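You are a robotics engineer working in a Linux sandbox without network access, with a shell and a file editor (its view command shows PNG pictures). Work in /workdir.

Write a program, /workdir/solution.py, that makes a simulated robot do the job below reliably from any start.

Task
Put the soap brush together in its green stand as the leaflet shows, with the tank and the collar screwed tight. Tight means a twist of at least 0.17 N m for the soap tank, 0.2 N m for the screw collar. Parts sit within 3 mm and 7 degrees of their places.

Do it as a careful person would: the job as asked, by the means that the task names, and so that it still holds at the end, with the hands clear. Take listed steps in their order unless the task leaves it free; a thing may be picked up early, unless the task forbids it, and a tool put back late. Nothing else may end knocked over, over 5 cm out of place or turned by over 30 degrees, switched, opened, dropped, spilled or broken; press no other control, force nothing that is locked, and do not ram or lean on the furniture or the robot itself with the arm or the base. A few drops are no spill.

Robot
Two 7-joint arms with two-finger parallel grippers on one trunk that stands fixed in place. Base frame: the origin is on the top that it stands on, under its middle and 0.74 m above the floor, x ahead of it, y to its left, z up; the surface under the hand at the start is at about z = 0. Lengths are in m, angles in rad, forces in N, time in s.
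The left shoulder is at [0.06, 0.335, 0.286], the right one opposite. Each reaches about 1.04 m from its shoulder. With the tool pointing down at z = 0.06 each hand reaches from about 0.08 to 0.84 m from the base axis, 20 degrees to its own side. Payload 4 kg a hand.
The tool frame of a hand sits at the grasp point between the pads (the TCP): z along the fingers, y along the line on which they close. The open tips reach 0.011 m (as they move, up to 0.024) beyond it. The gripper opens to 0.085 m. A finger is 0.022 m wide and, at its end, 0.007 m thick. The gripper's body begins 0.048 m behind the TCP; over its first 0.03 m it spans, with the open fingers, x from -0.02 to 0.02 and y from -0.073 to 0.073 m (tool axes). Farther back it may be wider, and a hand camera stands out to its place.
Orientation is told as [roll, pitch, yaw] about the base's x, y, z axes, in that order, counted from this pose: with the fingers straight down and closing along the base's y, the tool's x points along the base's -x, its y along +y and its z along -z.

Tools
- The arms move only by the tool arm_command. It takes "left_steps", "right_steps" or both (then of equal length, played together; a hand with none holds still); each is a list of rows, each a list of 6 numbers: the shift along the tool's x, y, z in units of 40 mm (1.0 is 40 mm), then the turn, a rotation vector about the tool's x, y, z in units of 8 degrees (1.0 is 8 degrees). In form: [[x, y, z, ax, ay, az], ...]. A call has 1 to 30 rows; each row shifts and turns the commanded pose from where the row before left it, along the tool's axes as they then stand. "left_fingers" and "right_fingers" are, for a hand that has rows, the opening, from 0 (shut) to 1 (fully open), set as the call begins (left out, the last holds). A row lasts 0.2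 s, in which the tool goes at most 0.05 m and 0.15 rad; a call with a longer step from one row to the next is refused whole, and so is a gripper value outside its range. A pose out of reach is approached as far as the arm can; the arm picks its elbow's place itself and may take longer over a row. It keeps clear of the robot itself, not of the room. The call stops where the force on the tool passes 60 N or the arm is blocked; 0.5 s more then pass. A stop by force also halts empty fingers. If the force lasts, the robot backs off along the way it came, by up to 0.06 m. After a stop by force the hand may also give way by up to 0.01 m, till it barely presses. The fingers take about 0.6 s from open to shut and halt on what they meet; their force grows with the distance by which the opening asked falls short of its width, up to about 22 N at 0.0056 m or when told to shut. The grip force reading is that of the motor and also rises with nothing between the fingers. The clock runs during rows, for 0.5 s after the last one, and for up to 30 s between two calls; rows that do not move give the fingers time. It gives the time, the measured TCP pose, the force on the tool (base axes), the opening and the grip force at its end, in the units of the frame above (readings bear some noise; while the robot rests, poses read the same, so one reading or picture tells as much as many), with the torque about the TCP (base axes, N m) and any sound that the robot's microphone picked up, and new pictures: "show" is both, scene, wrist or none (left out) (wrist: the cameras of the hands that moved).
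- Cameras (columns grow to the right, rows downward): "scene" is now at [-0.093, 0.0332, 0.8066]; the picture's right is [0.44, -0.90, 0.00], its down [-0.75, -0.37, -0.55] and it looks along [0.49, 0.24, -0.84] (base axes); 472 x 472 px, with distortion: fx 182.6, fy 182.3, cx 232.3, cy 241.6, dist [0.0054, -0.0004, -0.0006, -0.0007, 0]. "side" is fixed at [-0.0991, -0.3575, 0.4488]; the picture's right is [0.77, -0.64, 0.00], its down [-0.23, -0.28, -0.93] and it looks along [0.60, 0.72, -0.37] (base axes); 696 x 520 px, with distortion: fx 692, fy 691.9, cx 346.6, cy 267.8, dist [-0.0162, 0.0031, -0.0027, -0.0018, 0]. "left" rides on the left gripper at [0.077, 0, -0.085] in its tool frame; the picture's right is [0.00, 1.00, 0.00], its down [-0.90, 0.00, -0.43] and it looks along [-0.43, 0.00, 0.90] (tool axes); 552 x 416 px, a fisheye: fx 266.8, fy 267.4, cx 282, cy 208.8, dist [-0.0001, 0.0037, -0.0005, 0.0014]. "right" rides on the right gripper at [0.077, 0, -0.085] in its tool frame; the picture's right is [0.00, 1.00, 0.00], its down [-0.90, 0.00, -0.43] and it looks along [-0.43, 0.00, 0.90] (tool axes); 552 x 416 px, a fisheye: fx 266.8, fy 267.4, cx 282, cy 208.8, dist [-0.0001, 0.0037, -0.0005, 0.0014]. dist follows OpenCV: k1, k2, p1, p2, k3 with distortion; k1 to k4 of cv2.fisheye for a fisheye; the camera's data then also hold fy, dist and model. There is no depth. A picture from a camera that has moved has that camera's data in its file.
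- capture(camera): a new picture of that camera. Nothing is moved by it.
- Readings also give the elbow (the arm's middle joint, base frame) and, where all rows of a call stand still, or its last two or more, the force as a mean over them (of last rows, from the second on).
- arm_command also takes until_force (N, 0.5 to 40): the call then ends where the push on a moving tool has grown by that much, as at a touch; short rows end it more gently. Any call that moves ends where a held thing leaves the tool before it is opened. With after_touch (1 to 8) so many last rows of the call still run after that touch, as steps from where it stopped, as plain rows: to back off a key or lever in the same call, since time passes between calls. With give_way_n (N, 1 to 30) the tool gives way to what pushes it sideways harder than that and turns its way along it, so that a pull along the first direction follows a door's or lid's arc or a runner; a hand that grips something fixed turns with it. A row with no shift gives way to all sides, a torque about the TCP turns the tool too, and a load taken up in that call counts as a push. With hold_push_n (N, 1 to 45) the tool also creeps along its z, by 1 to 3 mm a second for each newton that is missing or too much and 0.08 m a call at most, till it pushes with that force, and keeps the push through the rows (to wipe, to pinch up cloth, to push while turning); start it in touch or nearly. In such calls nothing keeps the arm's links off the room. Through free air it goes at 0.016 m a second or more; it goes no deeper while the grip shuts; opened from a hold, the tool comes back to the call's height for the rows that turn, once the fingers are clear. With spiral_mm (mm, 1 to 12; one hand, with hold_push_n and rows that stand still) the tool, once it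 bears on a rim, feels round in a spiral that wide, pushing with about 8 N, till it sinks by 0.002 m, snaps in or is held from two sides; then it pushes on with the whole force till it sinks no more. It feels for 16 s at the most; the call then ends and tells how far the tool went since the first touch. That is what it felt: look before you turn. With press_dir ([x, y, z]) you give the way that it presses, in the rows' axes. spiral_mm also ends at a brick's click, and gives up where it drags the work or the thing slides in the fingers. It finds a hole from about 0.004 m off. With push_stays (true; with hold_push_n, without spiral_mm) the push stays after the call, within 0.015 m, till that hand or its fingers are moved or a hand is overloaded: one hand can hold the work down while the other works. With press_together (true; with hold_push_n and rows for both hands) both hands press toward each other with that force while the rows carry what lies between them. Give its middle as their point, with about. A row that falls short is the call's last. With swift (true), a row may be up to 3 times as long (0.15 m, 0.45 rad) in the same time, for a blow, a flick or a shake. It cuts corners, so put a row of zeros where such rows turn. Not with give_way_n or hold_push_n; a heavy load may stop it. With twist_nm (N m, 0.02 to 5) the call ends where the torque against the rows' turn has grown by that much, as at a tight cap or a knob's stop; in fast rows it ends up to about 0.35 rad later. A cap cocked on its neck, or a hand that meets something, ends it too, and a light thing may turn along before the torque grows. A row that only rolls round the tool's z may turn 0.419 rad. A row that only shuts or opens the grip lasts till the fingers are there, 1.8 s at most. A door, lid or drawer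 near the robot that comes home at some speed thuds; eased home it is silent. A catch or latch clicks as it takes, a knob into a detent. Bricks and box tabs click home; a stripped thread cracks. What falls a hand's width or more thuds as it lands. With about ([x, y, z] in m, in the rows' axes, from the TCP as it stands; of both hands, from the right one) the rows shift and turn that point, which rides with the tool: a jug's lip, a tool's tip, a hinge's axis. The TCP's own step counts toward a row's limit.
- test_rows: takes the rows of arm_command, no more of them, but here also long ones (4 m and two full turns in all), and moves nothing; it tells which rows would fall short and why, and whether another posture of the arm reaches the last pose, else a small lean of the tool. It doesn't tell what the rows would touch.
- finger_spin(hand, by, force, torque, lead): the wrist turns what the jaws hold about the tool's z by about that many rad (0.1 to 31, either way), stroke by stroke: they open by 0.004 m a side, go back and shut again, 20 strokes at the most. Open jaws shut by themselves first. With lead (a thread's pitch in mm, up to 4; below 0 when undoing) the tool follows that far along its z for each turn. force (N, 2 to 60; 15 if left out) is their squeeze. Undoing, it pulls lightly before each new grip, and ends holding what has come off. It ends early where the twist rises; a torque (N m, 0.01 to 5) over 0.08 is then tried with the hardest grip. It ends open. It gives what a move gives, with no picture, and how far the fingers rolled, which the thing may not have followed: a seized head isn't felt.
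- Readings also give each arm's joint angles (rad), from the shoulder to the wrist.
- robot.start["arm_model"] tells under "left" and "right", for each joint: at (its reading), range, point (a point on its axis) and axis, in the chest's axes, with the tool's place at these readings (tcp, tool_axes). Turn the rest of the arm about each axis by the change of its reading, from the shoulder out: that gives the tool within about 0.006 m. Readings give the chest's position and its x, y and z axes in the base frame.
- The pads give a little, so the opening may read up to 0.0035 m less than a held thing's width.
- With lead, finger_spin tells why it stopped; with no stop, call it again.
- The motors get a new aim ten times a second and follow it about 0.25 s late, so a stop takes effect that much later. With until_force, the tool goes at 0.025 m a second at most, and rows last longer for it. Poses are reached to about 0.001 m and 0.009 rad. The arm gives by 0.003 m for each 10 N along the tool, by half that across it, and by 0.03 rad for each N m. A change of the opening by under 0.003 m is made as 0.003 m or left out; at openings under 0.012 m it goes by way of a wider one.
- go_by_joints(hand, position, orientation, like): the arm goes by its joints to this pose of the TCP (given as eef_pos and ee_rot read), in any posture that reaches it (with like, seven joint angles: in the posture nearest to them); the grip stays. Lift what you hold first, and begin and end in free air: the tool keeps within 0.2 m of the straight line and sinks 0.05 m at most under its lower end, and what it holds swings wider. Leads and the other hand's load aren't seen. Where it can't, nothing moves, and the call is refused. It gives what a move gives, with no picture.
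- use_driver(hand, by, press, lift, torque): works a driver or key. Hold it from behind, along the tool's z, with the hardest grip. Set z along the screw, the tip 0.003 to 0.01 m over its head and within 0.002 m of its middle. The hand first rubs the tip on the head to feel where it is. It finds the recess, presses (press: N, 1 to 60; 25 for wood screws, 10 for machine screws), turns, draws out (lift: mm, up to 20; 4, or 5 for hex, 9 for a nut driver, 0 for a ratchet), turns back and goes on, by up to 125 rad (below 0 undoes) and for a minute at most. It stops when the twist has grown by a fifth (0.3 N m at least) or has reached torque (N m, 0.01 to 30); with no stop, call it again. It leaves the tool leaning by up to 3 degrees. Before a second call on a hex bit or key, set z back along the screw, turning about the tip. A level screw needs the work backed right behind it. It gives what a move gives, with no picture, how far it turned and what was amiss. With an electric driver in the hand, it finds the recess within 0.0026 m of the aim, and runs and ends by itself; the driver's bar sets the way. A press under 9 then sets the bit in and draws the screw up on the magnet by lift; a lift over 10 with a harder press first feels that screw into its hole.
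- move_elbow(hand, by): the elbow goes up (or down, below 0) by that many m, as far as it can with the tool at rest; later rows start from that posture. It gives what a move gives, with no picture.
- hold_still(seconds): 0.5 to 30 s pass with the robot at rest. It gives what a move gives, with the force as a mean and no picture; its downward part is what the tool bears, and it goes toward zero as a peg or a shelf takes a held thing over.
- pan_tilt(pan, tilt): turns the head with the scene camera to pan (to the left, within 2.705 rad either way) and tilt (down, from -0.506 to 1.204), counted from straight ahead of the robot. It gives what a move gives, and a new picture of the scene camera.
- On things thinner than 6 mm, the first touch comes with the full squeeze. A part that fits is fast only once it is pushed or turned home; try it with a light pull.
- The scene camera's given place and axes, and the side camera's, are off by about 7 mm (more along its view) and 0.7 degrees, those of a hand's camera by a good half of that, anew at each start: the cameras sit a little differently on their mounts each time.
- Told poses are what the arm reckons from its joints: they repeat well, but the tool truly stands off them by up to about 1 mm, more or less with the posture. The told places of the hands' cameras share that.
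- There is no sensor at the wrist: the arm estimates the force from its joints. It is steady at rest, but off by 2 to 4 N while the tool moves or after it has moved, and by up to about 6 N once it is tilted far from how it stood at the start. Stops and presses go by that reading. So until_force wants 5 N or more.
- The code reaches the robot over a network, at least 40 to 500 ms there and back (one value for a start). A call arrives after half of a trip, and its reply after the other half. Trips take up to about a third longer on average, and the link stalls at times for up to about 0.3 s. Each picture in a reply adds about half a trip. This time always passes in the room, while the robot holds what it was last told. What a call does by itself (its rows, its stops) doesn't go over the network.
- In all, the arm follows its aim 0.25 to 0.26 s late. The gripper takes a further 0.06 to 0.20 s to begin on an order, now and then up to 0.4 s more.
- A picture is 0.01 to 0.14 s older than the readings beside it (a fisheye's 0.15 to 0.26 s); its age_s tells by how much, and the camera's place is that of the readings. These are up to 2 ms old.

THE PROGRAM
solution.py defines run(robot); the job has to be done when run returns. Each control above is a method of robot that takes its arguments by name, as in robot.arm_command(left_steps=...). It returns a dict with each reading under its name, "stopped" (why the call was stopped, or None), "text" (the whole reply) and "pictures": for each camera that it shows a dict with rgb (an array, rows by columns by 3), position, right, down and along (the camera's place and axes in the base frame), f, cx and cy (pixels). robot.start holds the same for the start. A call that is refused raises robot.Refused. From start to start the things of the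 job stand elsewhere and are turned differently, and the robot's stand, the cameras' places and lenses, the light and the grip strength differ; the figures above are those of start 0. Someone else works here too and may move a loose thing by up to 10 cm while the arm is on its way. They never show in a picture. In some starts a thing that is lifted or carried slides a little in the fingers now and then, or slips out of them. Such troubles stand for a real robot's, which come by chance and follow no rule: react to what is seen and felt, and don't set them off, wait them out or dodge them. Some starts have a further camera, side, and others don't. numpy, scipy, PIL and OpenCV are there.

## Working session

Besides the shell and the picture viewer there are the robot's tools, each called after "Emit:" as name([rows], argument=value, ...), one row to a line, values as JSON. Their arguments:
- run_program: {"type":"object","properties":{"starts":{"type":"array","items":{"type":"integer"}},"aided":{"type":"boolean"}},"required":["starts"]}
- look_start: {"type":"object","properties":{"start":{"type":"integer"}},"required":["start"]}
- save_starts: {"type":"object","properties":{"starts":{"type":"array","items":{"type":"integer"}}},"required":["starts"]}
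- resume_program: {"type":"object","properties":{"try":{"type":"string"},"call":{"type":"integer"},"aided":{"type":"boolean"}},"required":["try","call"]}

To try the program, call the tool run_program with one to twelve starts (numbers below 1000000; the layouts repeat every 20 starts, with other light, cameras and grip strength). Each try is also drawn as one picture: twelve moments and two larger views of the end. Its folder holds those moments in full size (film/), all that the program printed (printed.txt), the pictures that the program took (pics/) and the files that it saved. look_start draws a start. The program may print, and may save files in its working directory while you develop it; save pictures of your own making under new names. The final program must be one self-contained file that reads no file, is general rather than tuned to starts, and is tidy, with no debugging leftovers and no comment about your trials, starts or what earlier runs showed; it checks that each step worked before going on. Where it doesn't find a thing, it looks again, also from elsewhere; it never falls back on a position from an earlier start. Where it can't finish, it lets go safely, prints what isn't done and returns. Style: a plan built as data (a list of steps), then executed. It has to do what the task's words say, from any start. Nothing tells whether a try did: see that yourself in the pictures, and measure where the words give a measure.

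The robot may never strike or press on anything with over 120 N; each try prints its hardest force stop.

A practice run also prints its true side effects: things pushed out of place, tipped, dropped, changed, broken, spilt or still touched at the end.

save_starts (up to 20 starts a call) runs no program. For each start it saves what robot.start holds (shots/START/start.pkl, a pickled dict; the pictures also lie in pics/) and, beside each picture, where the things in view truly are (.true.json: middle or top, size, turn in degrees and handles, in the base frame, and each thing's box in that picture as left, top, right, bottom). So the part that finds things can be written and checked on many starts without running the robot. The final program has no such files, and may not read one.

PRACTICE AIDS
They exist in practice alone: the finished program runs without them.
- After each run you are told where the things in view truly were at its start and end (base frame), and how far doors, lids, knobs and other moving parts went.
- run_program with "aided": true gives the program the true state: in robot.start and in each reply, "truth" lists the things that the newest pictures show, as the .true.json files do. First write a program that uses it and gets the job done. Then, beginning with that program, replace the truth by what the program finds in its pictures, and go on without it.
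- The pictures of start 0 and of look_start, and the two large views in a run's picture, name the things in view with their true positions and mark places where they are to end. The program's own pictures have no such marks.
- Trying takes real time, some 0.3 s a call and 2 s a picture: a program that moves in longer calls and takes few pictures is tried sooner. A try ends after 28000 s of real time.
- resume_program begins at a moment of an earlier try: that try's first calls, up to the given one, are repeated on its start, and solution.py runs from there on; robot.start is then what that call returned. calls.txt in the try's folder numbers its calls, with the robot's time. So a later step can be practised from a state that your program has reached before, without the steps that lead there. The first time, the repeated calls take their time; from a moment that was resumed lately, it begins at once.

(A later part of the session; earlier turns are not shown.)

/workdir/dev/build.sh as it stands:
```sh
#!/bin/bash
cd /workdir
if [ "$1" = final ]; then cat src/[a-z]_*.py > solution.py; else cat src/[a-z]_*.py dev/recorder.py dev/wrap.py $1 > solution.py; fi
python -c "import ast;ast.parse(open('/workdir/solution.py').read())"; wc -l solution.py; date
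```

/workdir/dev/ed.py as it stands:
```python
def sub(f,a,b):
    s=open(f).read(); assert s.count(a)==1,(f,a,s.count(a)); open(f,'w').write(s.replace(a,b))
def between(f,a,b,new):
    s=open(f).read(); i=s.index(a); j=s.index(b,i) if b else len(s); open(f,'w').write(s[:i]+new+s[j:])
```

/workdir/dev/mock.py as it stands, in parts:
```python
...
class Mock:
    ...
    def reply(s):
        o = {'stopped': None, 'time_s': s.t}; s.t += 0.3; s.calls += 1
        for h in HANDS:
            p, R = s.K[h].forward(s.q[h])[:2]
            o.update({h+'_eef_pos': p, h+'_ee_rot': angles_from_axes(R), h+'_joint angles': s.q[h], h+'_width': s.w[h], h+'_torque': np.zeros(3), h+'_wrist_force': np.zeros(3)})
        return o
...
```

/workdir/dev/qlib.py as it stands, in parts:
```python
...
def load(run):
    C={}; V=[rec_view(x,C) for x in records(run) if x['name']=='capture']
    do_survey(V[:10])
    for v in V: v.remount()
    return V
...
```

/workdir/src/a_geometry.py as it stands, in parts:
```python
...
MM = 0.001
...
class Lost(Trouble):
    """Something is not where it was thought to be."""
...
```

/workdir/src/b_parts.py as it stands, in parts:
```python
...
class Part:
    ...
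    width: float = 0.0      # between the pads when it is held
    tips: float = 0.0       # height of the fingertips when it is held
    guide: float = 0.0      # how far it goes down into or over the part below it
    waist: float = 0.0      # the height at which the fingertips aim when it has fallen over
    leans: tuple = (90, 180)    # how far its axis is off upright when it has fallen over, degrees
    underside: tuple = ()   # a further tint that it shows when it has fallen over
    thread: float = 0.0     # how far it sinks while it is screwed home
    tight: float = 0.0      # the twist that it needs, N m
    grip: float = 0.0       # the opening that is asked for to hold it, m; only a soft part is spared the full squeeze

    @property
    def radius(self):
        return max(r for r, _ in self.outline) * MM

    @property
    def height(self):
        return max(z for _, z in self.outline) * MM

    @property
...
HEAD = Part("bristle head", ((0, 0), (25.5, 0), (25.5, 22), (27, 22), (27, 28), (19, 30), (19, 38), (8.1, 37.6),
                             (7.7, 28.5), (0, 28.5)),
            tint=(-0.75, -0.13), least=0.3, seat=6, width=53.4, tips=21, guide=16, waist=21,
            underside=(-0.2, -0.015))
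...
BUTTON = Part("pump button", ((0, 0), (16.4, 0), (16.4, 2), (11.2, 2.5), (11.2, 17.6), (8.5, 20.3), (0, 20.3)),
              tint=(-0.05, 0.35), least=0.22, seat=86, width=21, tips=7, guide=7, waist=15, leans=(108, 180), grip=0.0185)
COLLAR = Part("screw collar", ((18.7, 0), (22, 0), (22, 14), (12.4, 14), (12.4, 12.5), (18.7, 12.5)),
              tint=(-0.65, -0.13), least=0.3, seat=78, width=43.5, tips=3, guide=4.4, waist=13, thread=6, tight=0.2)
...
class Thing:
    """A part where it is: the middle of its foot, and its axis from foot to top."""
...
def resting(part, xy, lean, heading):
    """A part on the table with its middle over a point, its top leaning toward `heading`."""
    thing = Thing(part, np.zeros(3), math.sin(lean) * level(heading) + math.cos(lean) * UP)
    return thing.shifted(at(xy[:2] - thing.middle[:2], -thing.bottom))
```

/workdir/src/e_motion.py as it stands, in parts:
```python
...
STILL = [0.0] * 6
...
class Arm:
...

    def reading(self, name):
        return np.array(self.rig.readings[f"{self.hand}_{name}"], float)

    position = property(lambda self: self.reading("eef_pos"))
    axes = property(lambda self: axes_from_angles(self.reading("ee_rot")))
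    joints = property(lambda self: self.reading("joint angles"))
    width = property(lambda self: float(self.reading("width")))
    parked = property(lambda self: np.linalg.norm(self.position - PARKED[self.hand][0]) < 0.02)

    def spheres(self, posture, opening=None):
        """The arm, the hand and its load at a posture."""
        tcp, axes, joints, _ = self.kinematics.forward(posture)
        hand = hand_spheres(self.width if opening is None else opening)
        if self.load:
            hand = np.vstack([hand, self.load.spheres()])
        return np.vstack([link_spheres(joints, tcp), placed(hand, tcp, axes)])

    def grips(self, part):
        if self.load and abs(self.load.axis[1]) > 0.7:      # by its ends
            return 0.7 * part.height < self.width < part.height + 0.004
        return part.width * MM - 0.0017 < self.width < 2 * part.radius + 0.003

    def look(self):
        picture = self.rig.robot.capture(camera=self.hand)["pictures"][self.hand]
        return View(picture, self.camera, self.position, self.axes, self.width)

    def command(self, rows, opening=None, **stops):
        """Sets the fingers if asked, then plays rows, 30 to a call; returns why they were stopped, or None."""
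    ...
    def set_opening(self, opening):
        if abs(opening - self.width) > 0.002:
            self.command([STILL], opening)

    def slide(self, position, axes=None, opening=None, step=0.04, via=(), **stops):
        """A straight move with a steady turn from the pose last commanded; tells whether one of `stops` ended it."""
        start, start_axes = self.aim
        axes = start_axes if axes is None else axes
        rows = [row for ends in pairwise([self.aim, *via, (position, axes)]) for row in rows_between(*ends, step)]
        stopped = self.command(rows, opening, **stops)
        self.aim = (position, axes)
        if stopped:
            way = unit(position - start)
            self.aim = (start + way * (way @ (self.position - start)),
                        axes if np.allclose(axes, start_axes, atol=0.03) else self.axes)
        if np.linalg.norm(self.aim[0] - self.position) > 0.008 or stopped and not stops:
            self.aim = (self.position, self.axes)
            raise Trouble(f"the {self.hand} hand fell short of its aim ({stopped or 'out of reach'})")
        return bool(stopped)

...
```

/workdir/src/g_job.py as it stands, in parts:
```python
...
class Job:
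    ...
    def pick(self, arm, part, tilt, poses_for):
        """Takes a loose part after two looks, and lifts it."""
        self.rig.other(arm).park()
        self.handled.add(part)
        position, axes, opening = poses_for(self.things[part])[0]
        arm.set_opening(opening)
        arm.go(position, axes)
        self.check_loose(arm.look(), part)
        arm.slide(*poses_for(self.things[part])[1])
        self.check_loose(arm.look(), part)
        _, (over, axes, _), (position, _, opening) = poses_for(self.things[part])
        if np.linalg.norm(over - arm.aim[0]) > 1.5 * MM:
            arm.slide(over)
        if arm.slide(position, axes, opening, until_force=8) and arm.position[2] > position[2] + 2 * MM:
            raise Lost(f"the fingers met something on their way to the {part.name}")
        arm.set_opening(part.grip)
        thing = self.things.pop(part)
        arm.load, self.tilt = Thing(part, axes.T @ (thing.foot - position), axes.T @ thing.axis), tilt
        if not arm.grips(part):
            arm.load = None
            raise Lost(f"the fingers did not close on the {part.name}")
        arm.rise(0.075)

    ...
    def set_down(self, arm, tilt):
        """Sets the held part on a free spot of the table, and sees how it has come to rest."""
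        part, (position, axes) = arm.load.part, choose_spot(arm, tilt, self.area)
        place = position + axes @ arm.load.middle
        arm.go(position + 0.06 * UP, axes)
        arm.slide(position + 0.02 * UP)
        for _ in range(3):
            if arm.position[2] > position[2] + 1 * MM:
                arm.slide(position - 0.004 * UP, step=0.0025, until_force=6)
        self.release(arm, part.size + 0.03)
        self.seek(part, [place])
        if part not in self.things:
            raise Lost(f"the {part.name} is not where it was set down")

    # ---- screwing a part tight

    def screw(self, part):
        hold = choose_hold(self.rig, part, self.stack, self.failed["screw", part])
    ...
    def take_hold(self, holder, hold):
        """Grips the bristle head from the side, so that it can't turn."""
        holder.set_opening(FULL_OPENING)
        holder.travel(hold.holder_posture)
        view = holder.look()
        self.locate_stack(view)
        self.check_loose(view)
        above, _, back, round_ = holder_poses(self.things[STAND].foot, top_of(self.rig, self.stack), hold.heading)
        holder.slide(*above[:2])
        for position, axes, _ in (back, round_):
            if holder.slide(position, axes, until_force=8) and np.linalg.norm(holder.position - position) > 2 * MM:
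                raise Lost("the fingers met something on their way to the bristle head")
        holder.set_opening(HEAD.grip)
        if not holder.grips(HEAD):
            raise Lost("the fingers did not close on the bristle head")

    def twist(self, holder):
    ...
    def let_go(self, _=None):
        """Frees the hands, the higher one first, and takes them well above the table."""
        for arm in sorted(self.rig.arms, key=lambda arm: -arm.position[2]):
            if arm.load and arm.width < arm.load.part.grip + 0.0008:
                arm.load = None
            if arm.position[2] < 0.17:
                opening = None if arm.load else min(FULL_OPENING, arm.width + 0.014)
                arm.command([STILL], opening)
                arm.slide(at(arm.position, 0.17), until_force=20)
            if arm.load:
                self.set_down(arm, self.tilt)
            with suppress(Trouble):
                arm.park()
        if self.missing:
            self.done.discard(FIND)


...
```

```bash
cd /workdir && sed -n 645,662p runs/034_start66/log.txt | cut -c1-260; echo ...; sed -n 712,728p runs/034_start66/log.txt | cut -c1-260; echo ...; sed -n 288,304p runs/033_start66/log.txt | cut -c1-260; echo; sed -n 148,160p runs/032_start46/log.txt | cut -c1-260
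```

```text
425 t884 go_ r 0  404.6 218.0 191.1 r 0.115 0.431 -1.864 F -0.8 1.6 0.2 Tz -0.14 w 0.0472 0.0 q3 -0.031   
426 t887 go_ r 0  413.3 145.4 212.2 r 0.082 0.045 -1.829 F 1.8 1.0 0.3 Tz 0.01 w 0.0472 0.1 q3 -0.019   
427 t890 go_ r 0  402.1 55.3 280.4 r -0.002 -0.33 -1.831 F 4.2 0.9 -0.8 Tz -0.04 w 0.0472 0.0 q3 0.007   
428 t892 go_ r 0  401.7 55.4 103.1 r 0.005 -0.33 -1.833 F 3.8 -0.4 0.4 Tz -0.01 w 0.0472 0.1 q3 -0.005   
429 PIC right pick pump button wall 971 
  # check_loose [-0.1  0.6  0.2]
430 t894 arm r 3 fingers=0.553 402.0 55.9 54.8 r 0.004 -0.332 -1.833 F 2.3 -0.1 0.2 Tz 0.05 w 0.0472 0.0 q3 -0.007   
431 PIC right pick pump button wall 972 
  # check_loose [-0.3  0.1  0.2]
432 t897 arm r 2 force=8 fingers=0.412 401.4 55.5 29.9 r 0.003 -0.33 -1.833 F 4.0 -1.0 0.1 Tz -0.04 w 0.0353 0.1 q3 -0.007   
433 t898 arm r 2 fingers=0.218 402.2 55.8 30.3 r -0.002 -0.333 -1.831 F 2.7 -0.2 0.5 Tz 0.03 w 0.0164 19.4 q3 -0.009   
PRINT Setback: the fingers did not close on the pump button.
== let_go 
434 t900 arm r 2 fingers=0.358 402.2 55.9 30.1 r -0.002 -0.333 -1.831 F 2.5 0.0 0.1 Tz 0.04 w 0.0304 0.0 q3 -0.009   
435 t906 arm r 4 force=20 402.7 56.2 170.3 r -0.002 -0.332 -1.831 F 3.9 -0.7 0.0 Tz -0.17 w 0.0304 0.0 q3 -0.023   
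436 t908 go_ r 0  403.0 56.5 280.3 r 0.0 -0.328 -1.831 F 3.4 -1.2 -1.2 Tz -0.2 w 0.0304 0.1 q3 -0.026   
437 t910 go_ r 0  484.7 -156.6 321.0 r 0.092 -0.201 -2.733 F 2.8 1.3 -0.2 Tz 0.01 w 0.0304 0.1 q3 -0.023   
438 t912 go_ r 0  446.2 -355.1 342.0 r 0.086 -0.071 2.651 F 1.3 1.5 0.4 Tz 0.22 w 0.0304 0.0 q3 0.005   
...
475 t993 arm l 2 fingers=0.553 400.0 48.1 87.4 r 0.004 0.0 2.882 F -2.8 -1.9 1.5 Tz 0.1 w 0.0472 0.1 q3 0.002   
476 t996 go_ l 0  402.4 55.8 102.9 r -0.002 -0.331 -1.833 F -0.9 -2.4 -0.6 Tz 0.07 w 0.0472 0.0 q3 0.031   
477 PIC left pick pump button wall 1048 
  # check_loose [ 0.1 -0.7  0.2]
478 t998 arm l 3 fingers=0.553 401.9 55.5 55.1 r -0.002 -0.331 -1.834 F -2.2 -0.2 -0.2 Tz 0.15 w 0.0472 0.1 q3 -0.045   
479 PIC left pick pump button wall 1050 
  # check_loose [ 0.4 -0.7  0.2]
480 t1001 arm l 2 force=8 fingers=0.412 402.3 55.0 30.1 r 0.0 -0.331 -1.834 F -1.0 -1.4 1.1 Tz 0.25 w 0.0353 0.0 q3 -0.079   
481 t1002 arm l 2 fingers=0.218 402.7 55.2 31.1 r 0.0 -0.331 -1.833 F -1.1 -1.6 1.0 Tz 0.06 w 0.0167 20.8 q3 -0.079   button(400,48,11,111,1)
PRINT Setback: the fingers did not close on the pump button.
== let_go 
482 t1004 arm l 2 fingers=0.361 402.3 55.0 30.1 r 0.0 -0.331 -1.834 F -1.1 -1.3 -0.3 Tz 0.17 w 0.0308 0.1 q3 -0.079   button(400,48,10,111,0)
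483 t1010 arm l 4 force=20 402.7 54.7 170.2 r 0.0 -0.331 -1.834 F 0.1 -0.5 0.4 Tz -0.01 w 0.0308 0.0 q3 0.063   
484 t1013 go_ l 0  490.2 354.6 249.7 r 0.107 -0.176 -1.852 F -0.4 -0.9 0.4 Tz 0.05 w 0.0308 0.1 q3 0.026   
485 t1016 go_ l 0  329.4 639.8 340.2 r 0.001 0.0 -1.747 F -0.5 -2.5 0.1 Tz 0.06 w 0.0308 0.2 q3 0.021   
== find 
486 t1018 arm l 2 fingers=1 330.0 639.9 340.0 r 0.0 0.0 -1.74 F -0.2 -1.5 0.0 Tz -0.1 w 0.0851 0.1 q3 0.023   
...
207 t491 arm r 2 fingers=0.553 339.8 -39.9 107.1 r -0.002 -0.002 -2.618 F 2.5 -0.6 -0.5 Tz 0.21 w 0.0468 0.1 q3 -0.009   
208 t493 go_ r 0  377.1 14.2 104.0 r 0.042 -0.159 -2.215 F 4.2 0.2 0.6 Tz 0.1 w 0.0468 0.0 q3 -0.01   
209 t495 go_ r 0  401.8 56.0 103.5 r 0.0 -0.33 -1.831 F 3.5 0.3 0.6 Tz 0.14 w 0.0468 0.0 q3 -0.028   
210 PIC right pick pump button wall 581 
  # check_loose [-0.2  0.5  0.2]
211 t497 arm r 3 fingers=0.553 401.9 56.1 54.9 r 0.0 -0.33 -1.831 F 2.9 -0.8 0.0 Tz 0.13 w 0.0468 0.1 q3 -0.028   
212 PIC right pick pump button wall 584 
  # check_loose [-0.4  0.1  0.2]
213 t500 arm r 2 force=8 fingers=0.412 401.3 55.5 29.5 r 0.0 -0.33 -1.831 F 3.2 0.2 0.0 Tz 0.11 w 0.0347 0.1 q3 -0.028   
214 t502 arm r 2 fingers=0.218 401.5 55.8 29.4 r 0.0 -0.33 -1.832 F 4.0 -1.2 0.3 Tz -0.08 w 0.0203 5.0 q3 -0.028 STOP in row 2 (right hand): the held thing left the tool  button(400,48,10,111,1)
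215 t503 arm r 2  401.4 55.4 105.2 r 0.002 -0.325 -1.833 F 2.5 -0.8 0.7 Tz -0.12 w 0.0187 0.0 q3 -0.037 STOP in row 2 (right hand): the held thing left the tool  button(401,64,10,112,0)
PRINT Setback: the right hand fell short of its aim (stopped in row 2 (right hand): the held thing left the tool; the commanded pose is now the measured one).
== let_go 
216 t504 arm r 2 fingers=0.385 401.4 55.5 104.9 r 0.002 -0.327 -1.833 F 3.7 -0.8 0.7 Tz -0.1 w 0.0328 0.0 q3 -0.037   
217 t508 arm r 2 force=20 401.4 55.2 170.2 r 0.002 -0.325 -1.831 F 2.9 -0.2 -0.8 Tz 0.11 w 0.0328 0.0 q3 -0.044   
218 t509 go_ r 0  401.1 55.6 220.2 r 0.002 -0.325 -1.833 F 3.3 -0.1 1.2 Tz -0.15 w 0.0328 0.0 q3 -0.047   
219 t512 go_ r 0  483.5 -156.8 283.3 r 0.096 -0.195 -2.738 F 3.0 0.3 0.8 Tz 0.0 w 0.0328 0.0 q3 -0.037   

130 t243 go_ r 0  346.0 220.9 101.0 r 0.072 0.466 -1.873 F 0.0 0.9 0.0 Tz 0.0 w 0.0476 0.0 q3 0.0   
131 t246 go_ r 0  381.4 155.4 129.4 r 0.054 0.066 -1.82 F -0.8 0.5 0.2 Tz 0.06 w 0.0476 0.1 q3 -0.012   
132 t248 go_ r 0  402.0 55.2 220.0 r 0.002 -0.326 -1.836 F -0.2 0.5 -0.5 Tz -0.05 w 0.0476 0.0 q3 0.028   
133 t250 go_ r 0  401.9 54.9 102.8 r 0.002 -0.328 -1.836 F 0.4 1.6 0.9 Tz 0.11 w 0.0476 0.2 q3 -0.009   
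134 PIC right pick pump button wall 287 
135 t251 arm r 3 fingers=0.553 402.2 56.0 55.6 r 0.002 -0.328 -1.836 F 0.6 0.1 -0.5 Tz -0.07 w 0.0476 0.0 q3 -0.009   
136 PIC right pick pump button wall 289 
137 t253 arm r 2 force=8 fingers=0.412 401.6 55.0 29.8 r 0.002 -0.328 -1.836 F 0.1 1.1 0.0 Tz 0.13 w 0.0348 0.1 q3 -0.009   
138 t254 arm r 2 fingers=0.218 401.6 55.0 29.9 r 0.002 -0.328 -1.836 F -0.2 1.2 0.5 Tz 0.11 w 0.02 4.0 q3 -0.009   button(400,48,10,111,1)
139 t256 arm r 2  401.9 55.2 105.3 r 0.002 -0.326 -1.836 F 0.8 1.2 0.6 Tz 0.11 w 0.02 4.2 q3 -0.019   button(400,48,86,111,1)
== put_back 
140 t258 go_ r 0  402.1 54.8 220.4 r 0.002 -0.326 -1.836 F -0.1 0.6 -0.3 Tz -0.09 w 0.02 4.0 q3 -0.026   button(400,48,201,111,1)
141 t260 go_ r 0  325.2 227.8 162.6 r -0.162 0.154 -1.824 F -0.6 -0.6 -0.4 Tz -0.08 w 0.02 4.2 q3 -0.051   button(323,231,142,114,29)
```

```bash
cd /workdir && grep -l "button" runs/*/log.txt | head -50; grep -h "== pick pump button" -A12 runs/0[12]*/log.txt | grep "fingers=0\.[0-2]\|fingers=0 " | cut -c1-200 | head -40
```

```text
runs/021_start3/log.txt
runs/023_start3/log.txt
runs/024_start3/log.txt
runs/025_start3/log.txt
runs/026_start1/log.txt
runs/026_start2/log.txt
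runs/026_start3/log.txt
runs/026_start7/log.txt
runs/027_start11/log.txt
runs/027_start13/log.txt
runs/027_start16/log.txt
runs/027_start18/log.txt
runs/027_start19/log.txt
runs/027_start32/log.txt
runs/027_start6/log.txt
runs/027_start9/log.txt
runs/029_start21/log.txt
runs/029_start22/log.txt
runs/030_start42/log.txt
runs/030_start48/log.txt
runs/030_start51/log.txt
runs/030_start52/log.txt
runs/030_start54/log.txt
runs/030_start57/log.txt
runs/031_start46/log.txt
runs/031_start56/log.txt
runs/032_start46/log.txt
runs/032_start56/log.txt
runs/033_start66/log.txt
runs/033_start76/log.txt
runs/034_start66/log.txt
runs/034_start76/log.txt
213 t406 arm l 2 fingers=0.218 264.0 61.9 31.4 r 0.003 0.004 -1.309 F -0.6 -1.1 0.7 Tz 0.27 w 0.02 3.7 q3 0.052   button(264,62,10,-57,0)
```

```bash
cd /workdir && ls runs; for r in runs/02[1-9]_*; do echo "--- $r"; awk '/== pick pump button|== fit pump button|== insert pump button/{on=1} /== release|== screw|== pick screw/{on=0} on' $r/log.txt | grep -E "fingers=0(\.[0-2][0-9]*)? |PRINT|left the tool" | cut -c1-220 | head -4; done
```

```text
002_start0
003_start0
004_start3
005_start3
006_start3
007_start3
008_start3
009_start3
010_start3
011_start3
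012_start3
013_start3
014_start3
015_start3
016_start3
017_start3
018_start3
019_start3
020_start0
020_start1
020_start10
020_start12
020_start14
020_start15
020_start17
020_start2
020_start4
020_start5
020_start7
020_start8
021_start3
022_start3
023_start3
024_start3
025_start3
026_start1
026_start2
026_start3
026_start7
027_start11
027_start13
027_start16
027_start18
027_start19
027_start32
027_start6
027_start9
028_start21
028_start22
029_start21
029_start22
030_start42
030_start48
030_start51
030_start52
030_start54
030_start57
031_start46
031_start56
032_start46
032_start56
033_start66
033_start76
034_start66
034_start76
--- runs/021_start3
--- runs/022_start3
--- runs/023_start3
--- runs/024_start3
--- runs/025_start3
--- runs/026_start1
--- runs/026_start2
--- runs/026_start3
--- runs/026_start7
--- runs/027_start11
--- runs/027_start13
--- runs/027_start16
--- runs/027_start18
--- runs/027_start19
--- runs/027_start32
--- runs/027_start6
--- runs/027_start9
--- runs/028_start21
--- runs/028_start22
--- runs/029_start21
213 t406 arm l 2 fingers=0.218 264.0 61.9 31.4 r 0.003 0.004 -1.309 F -0.6 -1.1 0.7 Tz 0.27 w 0.02 3.7 q3 0.052   button(264,62,10,-57,0)
--- runs/029_start22
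```

```bash
cd /workdir && for r in runs/02[1-9]_*; do echo "--- $r"; awk '/^== .*button/{on=1} /^== .*(collar|tank)/{on=0} on' $r/log.txt | grep -E "arm . [0-9]+ .*fingers=0(\.0|\.1|\.2)?[0-9]* |PRINT|left the tool" | cut -c1-220 | head -4; done; tail -5 runs/027_start13/log.txt | cut -c1-200; grep -n "==" runs/027_start13/log.txt | head -40
```

```text
--- runs/021_start3
--- runs/022_start3
--- runs/023_start3
--- runs/024_start3
--- runs/025_start3
--- runs/026_start1
--- runs/026_start2
--- runs/026_start3
--- runs/026_start7
--- runs/027_start11
--- runs/027_start13
--- runs/027_start16
--- runs/027_start18
--- runs/027_start19
--- runs/027_start32
--- runs/027_start6
--- runs/027_start9
--- runs/028_start21
--- runs/028_start22
--- runs/029_start21
213 t406 arm l 2 fingers=0.218 264.0 61.9 31.4 r 0.003 0.004 -1.309 F -0.6 -1.1 0.7 Tz 0.27 w 0.02 3.7 q3 0.052   button(264,62,10,-57,0)
--- runs/029_start22
22 t37 go_ l 0  549.8 99.4 349.8 r -0.002 -0.002 3.141 F 2.7 -0.1 -1.4 Tz 0.06 w 0.0851 0.0 q3 0.0   
23 PIC left survey wall 39 
24 t40 go_ l 0  446.5 125.0 338.6 r 0.0 0.004 2.356 F 1.5 -0.1 -0.6 Tz 0.08 w 0.0851 0.0 q3 -0.007   
25 t43 go_ l 0  329.7 169.9 300.1 r -0.003 -0.006 1.572 F 2.2 -0.3 -0.1 Tz 0.06 w 0.0851 0.0 q3 -0.07   
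26 PIC left survey wall 45 
```

```bash
cd /workdir && grep -n "button" runs/025_start3/log.txt | cut -c1-220 | head -20; echo; grep -n "button" runs/026_start1/log.txt | cut -c1-220 | head; ls runs/015_start3 runs/018_start3; grep -n -i "button" runs/01[0-9]_start3/printed.txt | cut -c1-260 | head -40
```

```text
1:1 t1 arm l 1  [382.9, 461.9, 325.5] [0.0, 0.001, 0.0] F [0.1, -0.1, 0.0] Tz 0.01 w 0.0851 0.0 q3 1.04   stand(364, 137, 11, 129, 0) head(482, 302, 19, 69, 0) valve(367, 303, 13, -83, 0) spring(269, 80, 13, -114, 0) pis

1:1 t1 arm l 1  476.5 261.4 319.8 r 0.002 -0.004 -0.002 F -1.0 -0.6 -1.0 Tz -0.15 w 0.0852 0.0 q3 -1.115   stand(356,30,11,89,0) head(363,286,19,152,0) valve(434,127,13,-74,0) spring(233,137,13,-22,0) piston(391,127,14,3
290:CHOOSE pump button ('left', 0.0) [[0.017, 5.236, 0.131], [0.018, 5.498, -0.006]]
293:227 PIC left hover pump button wall 729 
295:229 PIC left close pump button wall 737 
297:231 t409 arm l 2 fingers=0.218 263.3 62.0 30.4 r 0.003 -0.005 2.099 F 0.3 0.4 1.0 Tz -0.08 w 0.0204 4.1 q3 -0.834  ['stops so far: 1, the hardest at 69 N'] button(263,62,10,-56,0)
298:232 PIC left gripped pump button wall 745 
299:INHAND gripped pump button [-0.5  0.9  0. ] 0 0.0204
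300:233 t410 arm l 2  264.7 62.3 105.6 r 0.0 -0.002 2.099 F 0.7 -1.7 -1.3 Tz -0.14 w 0.0204 3.5 q3 -1.042  ['stops so far: 1, the hardest at 69 N'] button(265,62,85,-56,0)
301:234 PIC left lifted pump button wall 749 button(264,61,85,-56,0)
302:INHAND lifted pump button [0.4 1.9 0.2] 0 0.0204
runs/015_start3:
calls.txt
film
film.png
printed.txt
solution.py

runs/018_start3:
calls.txt
film
film.png
pics
printed.txt
solution.py
runs/018_start3/printed.txt:13:GRIP pump button 0.0145 42.5
runs/018_start3/printed.txt:14:     T pump button ([0.444, -0.128, 0.01], -63.0, 0, [0.0, 0.02])
runs/018_start3/printed.txt:16:     T pump button ([0.445, -0.128, 0.149], -63.0, 0, [0.138, 0.159])
runs/018_start3/printed.txt:18:     T pump button ([0.365, 0.136, 0.148], -64.0, 0, [0.137, 0.158])
runs/018_start3/printed.txt:21:     T pump button ([0.365, 0.136, 0.109], -64.0, 0, [0.099, 0.119])
runs/018_start3/printed.txt:23:     T pump button ([0.365, 0.136, 0.105], -64.0, 0, [0.095, 0.115])
runs/018_start3/printed.txt:26:     T pump button ([0.365, 0.136, 0.103], -64.0, 0, [0.093, 0.113])
runs/018_start3/printed.txt:29:     T pump button ([0.366, 0.136, 0.102], -64.0, 0, [0.092, 0.112])
runs/018_start3/printed.txt:32:     T pump button ([0.365, 0.136, 0.097], -64.0, 0, [0.087, 0.107])
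runs/018_start3/printed.txt:35:     T pump button ([0.366, 0.136, 0.096], -64.0, 0, [0.086, 0.106])
runs/018_start3/printed.txt:40:     T pump button ([0.366, 0.136, 0.096], -64.0, 0, [0.086, 0.106])
runs/018_start3/printed.txt:42:     T pump button ([0.365, 0.137, 0.096], -64.0, 0, [0.086, 0.106])
runs/018_start3/printed.txt:50:     T pump button ([0.365, 0.137, 0.096], -64.0, 0, [0.086, 0.106])
```

```bash
cd /workdir && cp -r src /tmp/src_bak_034 && cat > /tmp/e.py <<'EOF'
exec(open('/workdir/dev/ed.py').read())
B,E,G='src/b_parts.py','src/e_motion.py','src/g_job.py'
sub(B,'''    grip: float = 0.0       # the opening that is asked for to hold it, m; only a soft part is spared the full squeeze
''','''    grip: float = 0.0       # the opening that is asked for to hold it, m; only a soft part is spared the full squeeze
    give: float = 1.7       # how much less than its width the opening may read when it is held
''')
sub(B,'''tips=7, guide=7, waist=15, leans=(108, 180), grip=0.0185)''','''tips=7, guide=7, waist=15, leans=(108, 180),
              grip=0.016, give=8)''')
sub(E,'''    parked = property(''','''    empty = property(lambda self: self.width < 0.003 or self.reading("finger_force") < 1.5)
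    parked = property(''')
between(E,'    def grips(self, part):','    def look(self):','''    def grips(self, part):
        if self.empty:
            return False
        if self.load and abs(self.load.axis[1]) > 0.7:      # by its ends
            return 0.7 * part.height < self.width < part.height + 0.004
        return (part.width - part.give) * MM < self.width < 2 * part.radius + 0.003

''')
sub(E,'''    def slide(self, position''','''    def close_on(self, part):
        """Closes the fingers, and gives them more time if the part bounces between them."""
        if self.command([STILL], part.grip) or not self.grips(part):
            self.command([STILL] * 3, part.grip)
        if not self.grips(part):
            self.load = None
            raise Lost(f"the fingers did not close on the {part.name}")

    def slide(self, position''')
sub(G,'''        arm.set_opening(part.grip)
        thing = self.things.pop(part)
        arm.load, self.tilt = Thing(part, axes.T @ (thing.foot - position), axes.T @ thing.axis), tilt
        if not arm.grips(part):
            arm.load = None
            raise Lost(f"the fingers did not close on the {part.name}")
''','''        thing = self.things.pop(part)
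        arm.load, self.tilt = Thing(part, axes.T @ (thing.foot - position), axes.T @ thing.axis), tilt
        arm.close_on(part)
''')
sub(G,'''        holder.set_opening(HEAD.grip)
        if not holder.grips(HEAD):
            raise Lost("the fingers did not close on the bristle head")
''','''        holder.close_on(HEAD)
''')
sub(G,'''            if arm.load and arm.width < arm.load.part.grip + 0.0008:
''','''            if arm.empty:
''')
sub(G,'''        place = position + axes @ arm.load.middle
''','''        place, top = position + axes @ arm.load.middle, axes @ arm.load.axis
''')
sub(G,'''            raise Lost(f"the {part.name} is not where it was set down")
''','''            raise Lost(f"the {part.name} is not where it was set down")
        thing = self.things[part]
        if thing.lies and thing.axis @ top < -0.5:      # a ring on its rim looks much the same from either side
            self.things[part] = resting(part, thing.middle, thing.lean, thing.heading + math.pi)
''')
EOF
python /tmp/e.py && sed -i "s/h+'_torque': np.zeros(3)/h+'_finger_force': 20.0, h+'_torque': np.zeros(3)/" dev/mock.py && dev/build.sh && time python dev/mock.py dev/rooms.pkl 0 2 11
```

```text
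1734 solution.py
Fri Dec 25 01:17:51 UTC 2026
The brush is put together and screwed tight.
0 t=635 calls 248 pics 44 cpu 3 r(0.20)11 l15 r(0.20)12 l14 l17 HOLD-r44/q3=0.0,q5=0.1,s1.1 hops6 l15 hops6 l17 HOLD-r47/q3=0.0,q5=0.1,s1.1
The brush is put together and screwed tight.
2 t=678 calls 281 pics 44 cpu 7 r15 r18 r17 r18 r18 HOLD-l29/q3=0.0,q5=2.6,s0.6 hops6 r16 hops7 r17 HOLD-l29/q3=0.0,q5=2.6,s0.6 hops6 hops6
The brush is put together and screwed tight.
11 t=716 calls 286 pics 44 cpu 7 r15 r17 r16 r17 r17 HOLD-l12/q3=0.0,q5=2.7,s0.6 hops9 r15 hops7 r17 HOLD-l10/q3=0.0,q5=2.7,s0.6 hops11 hops6
real	0m18.113s
user	0m18.122s
sys	0m0.112s
```

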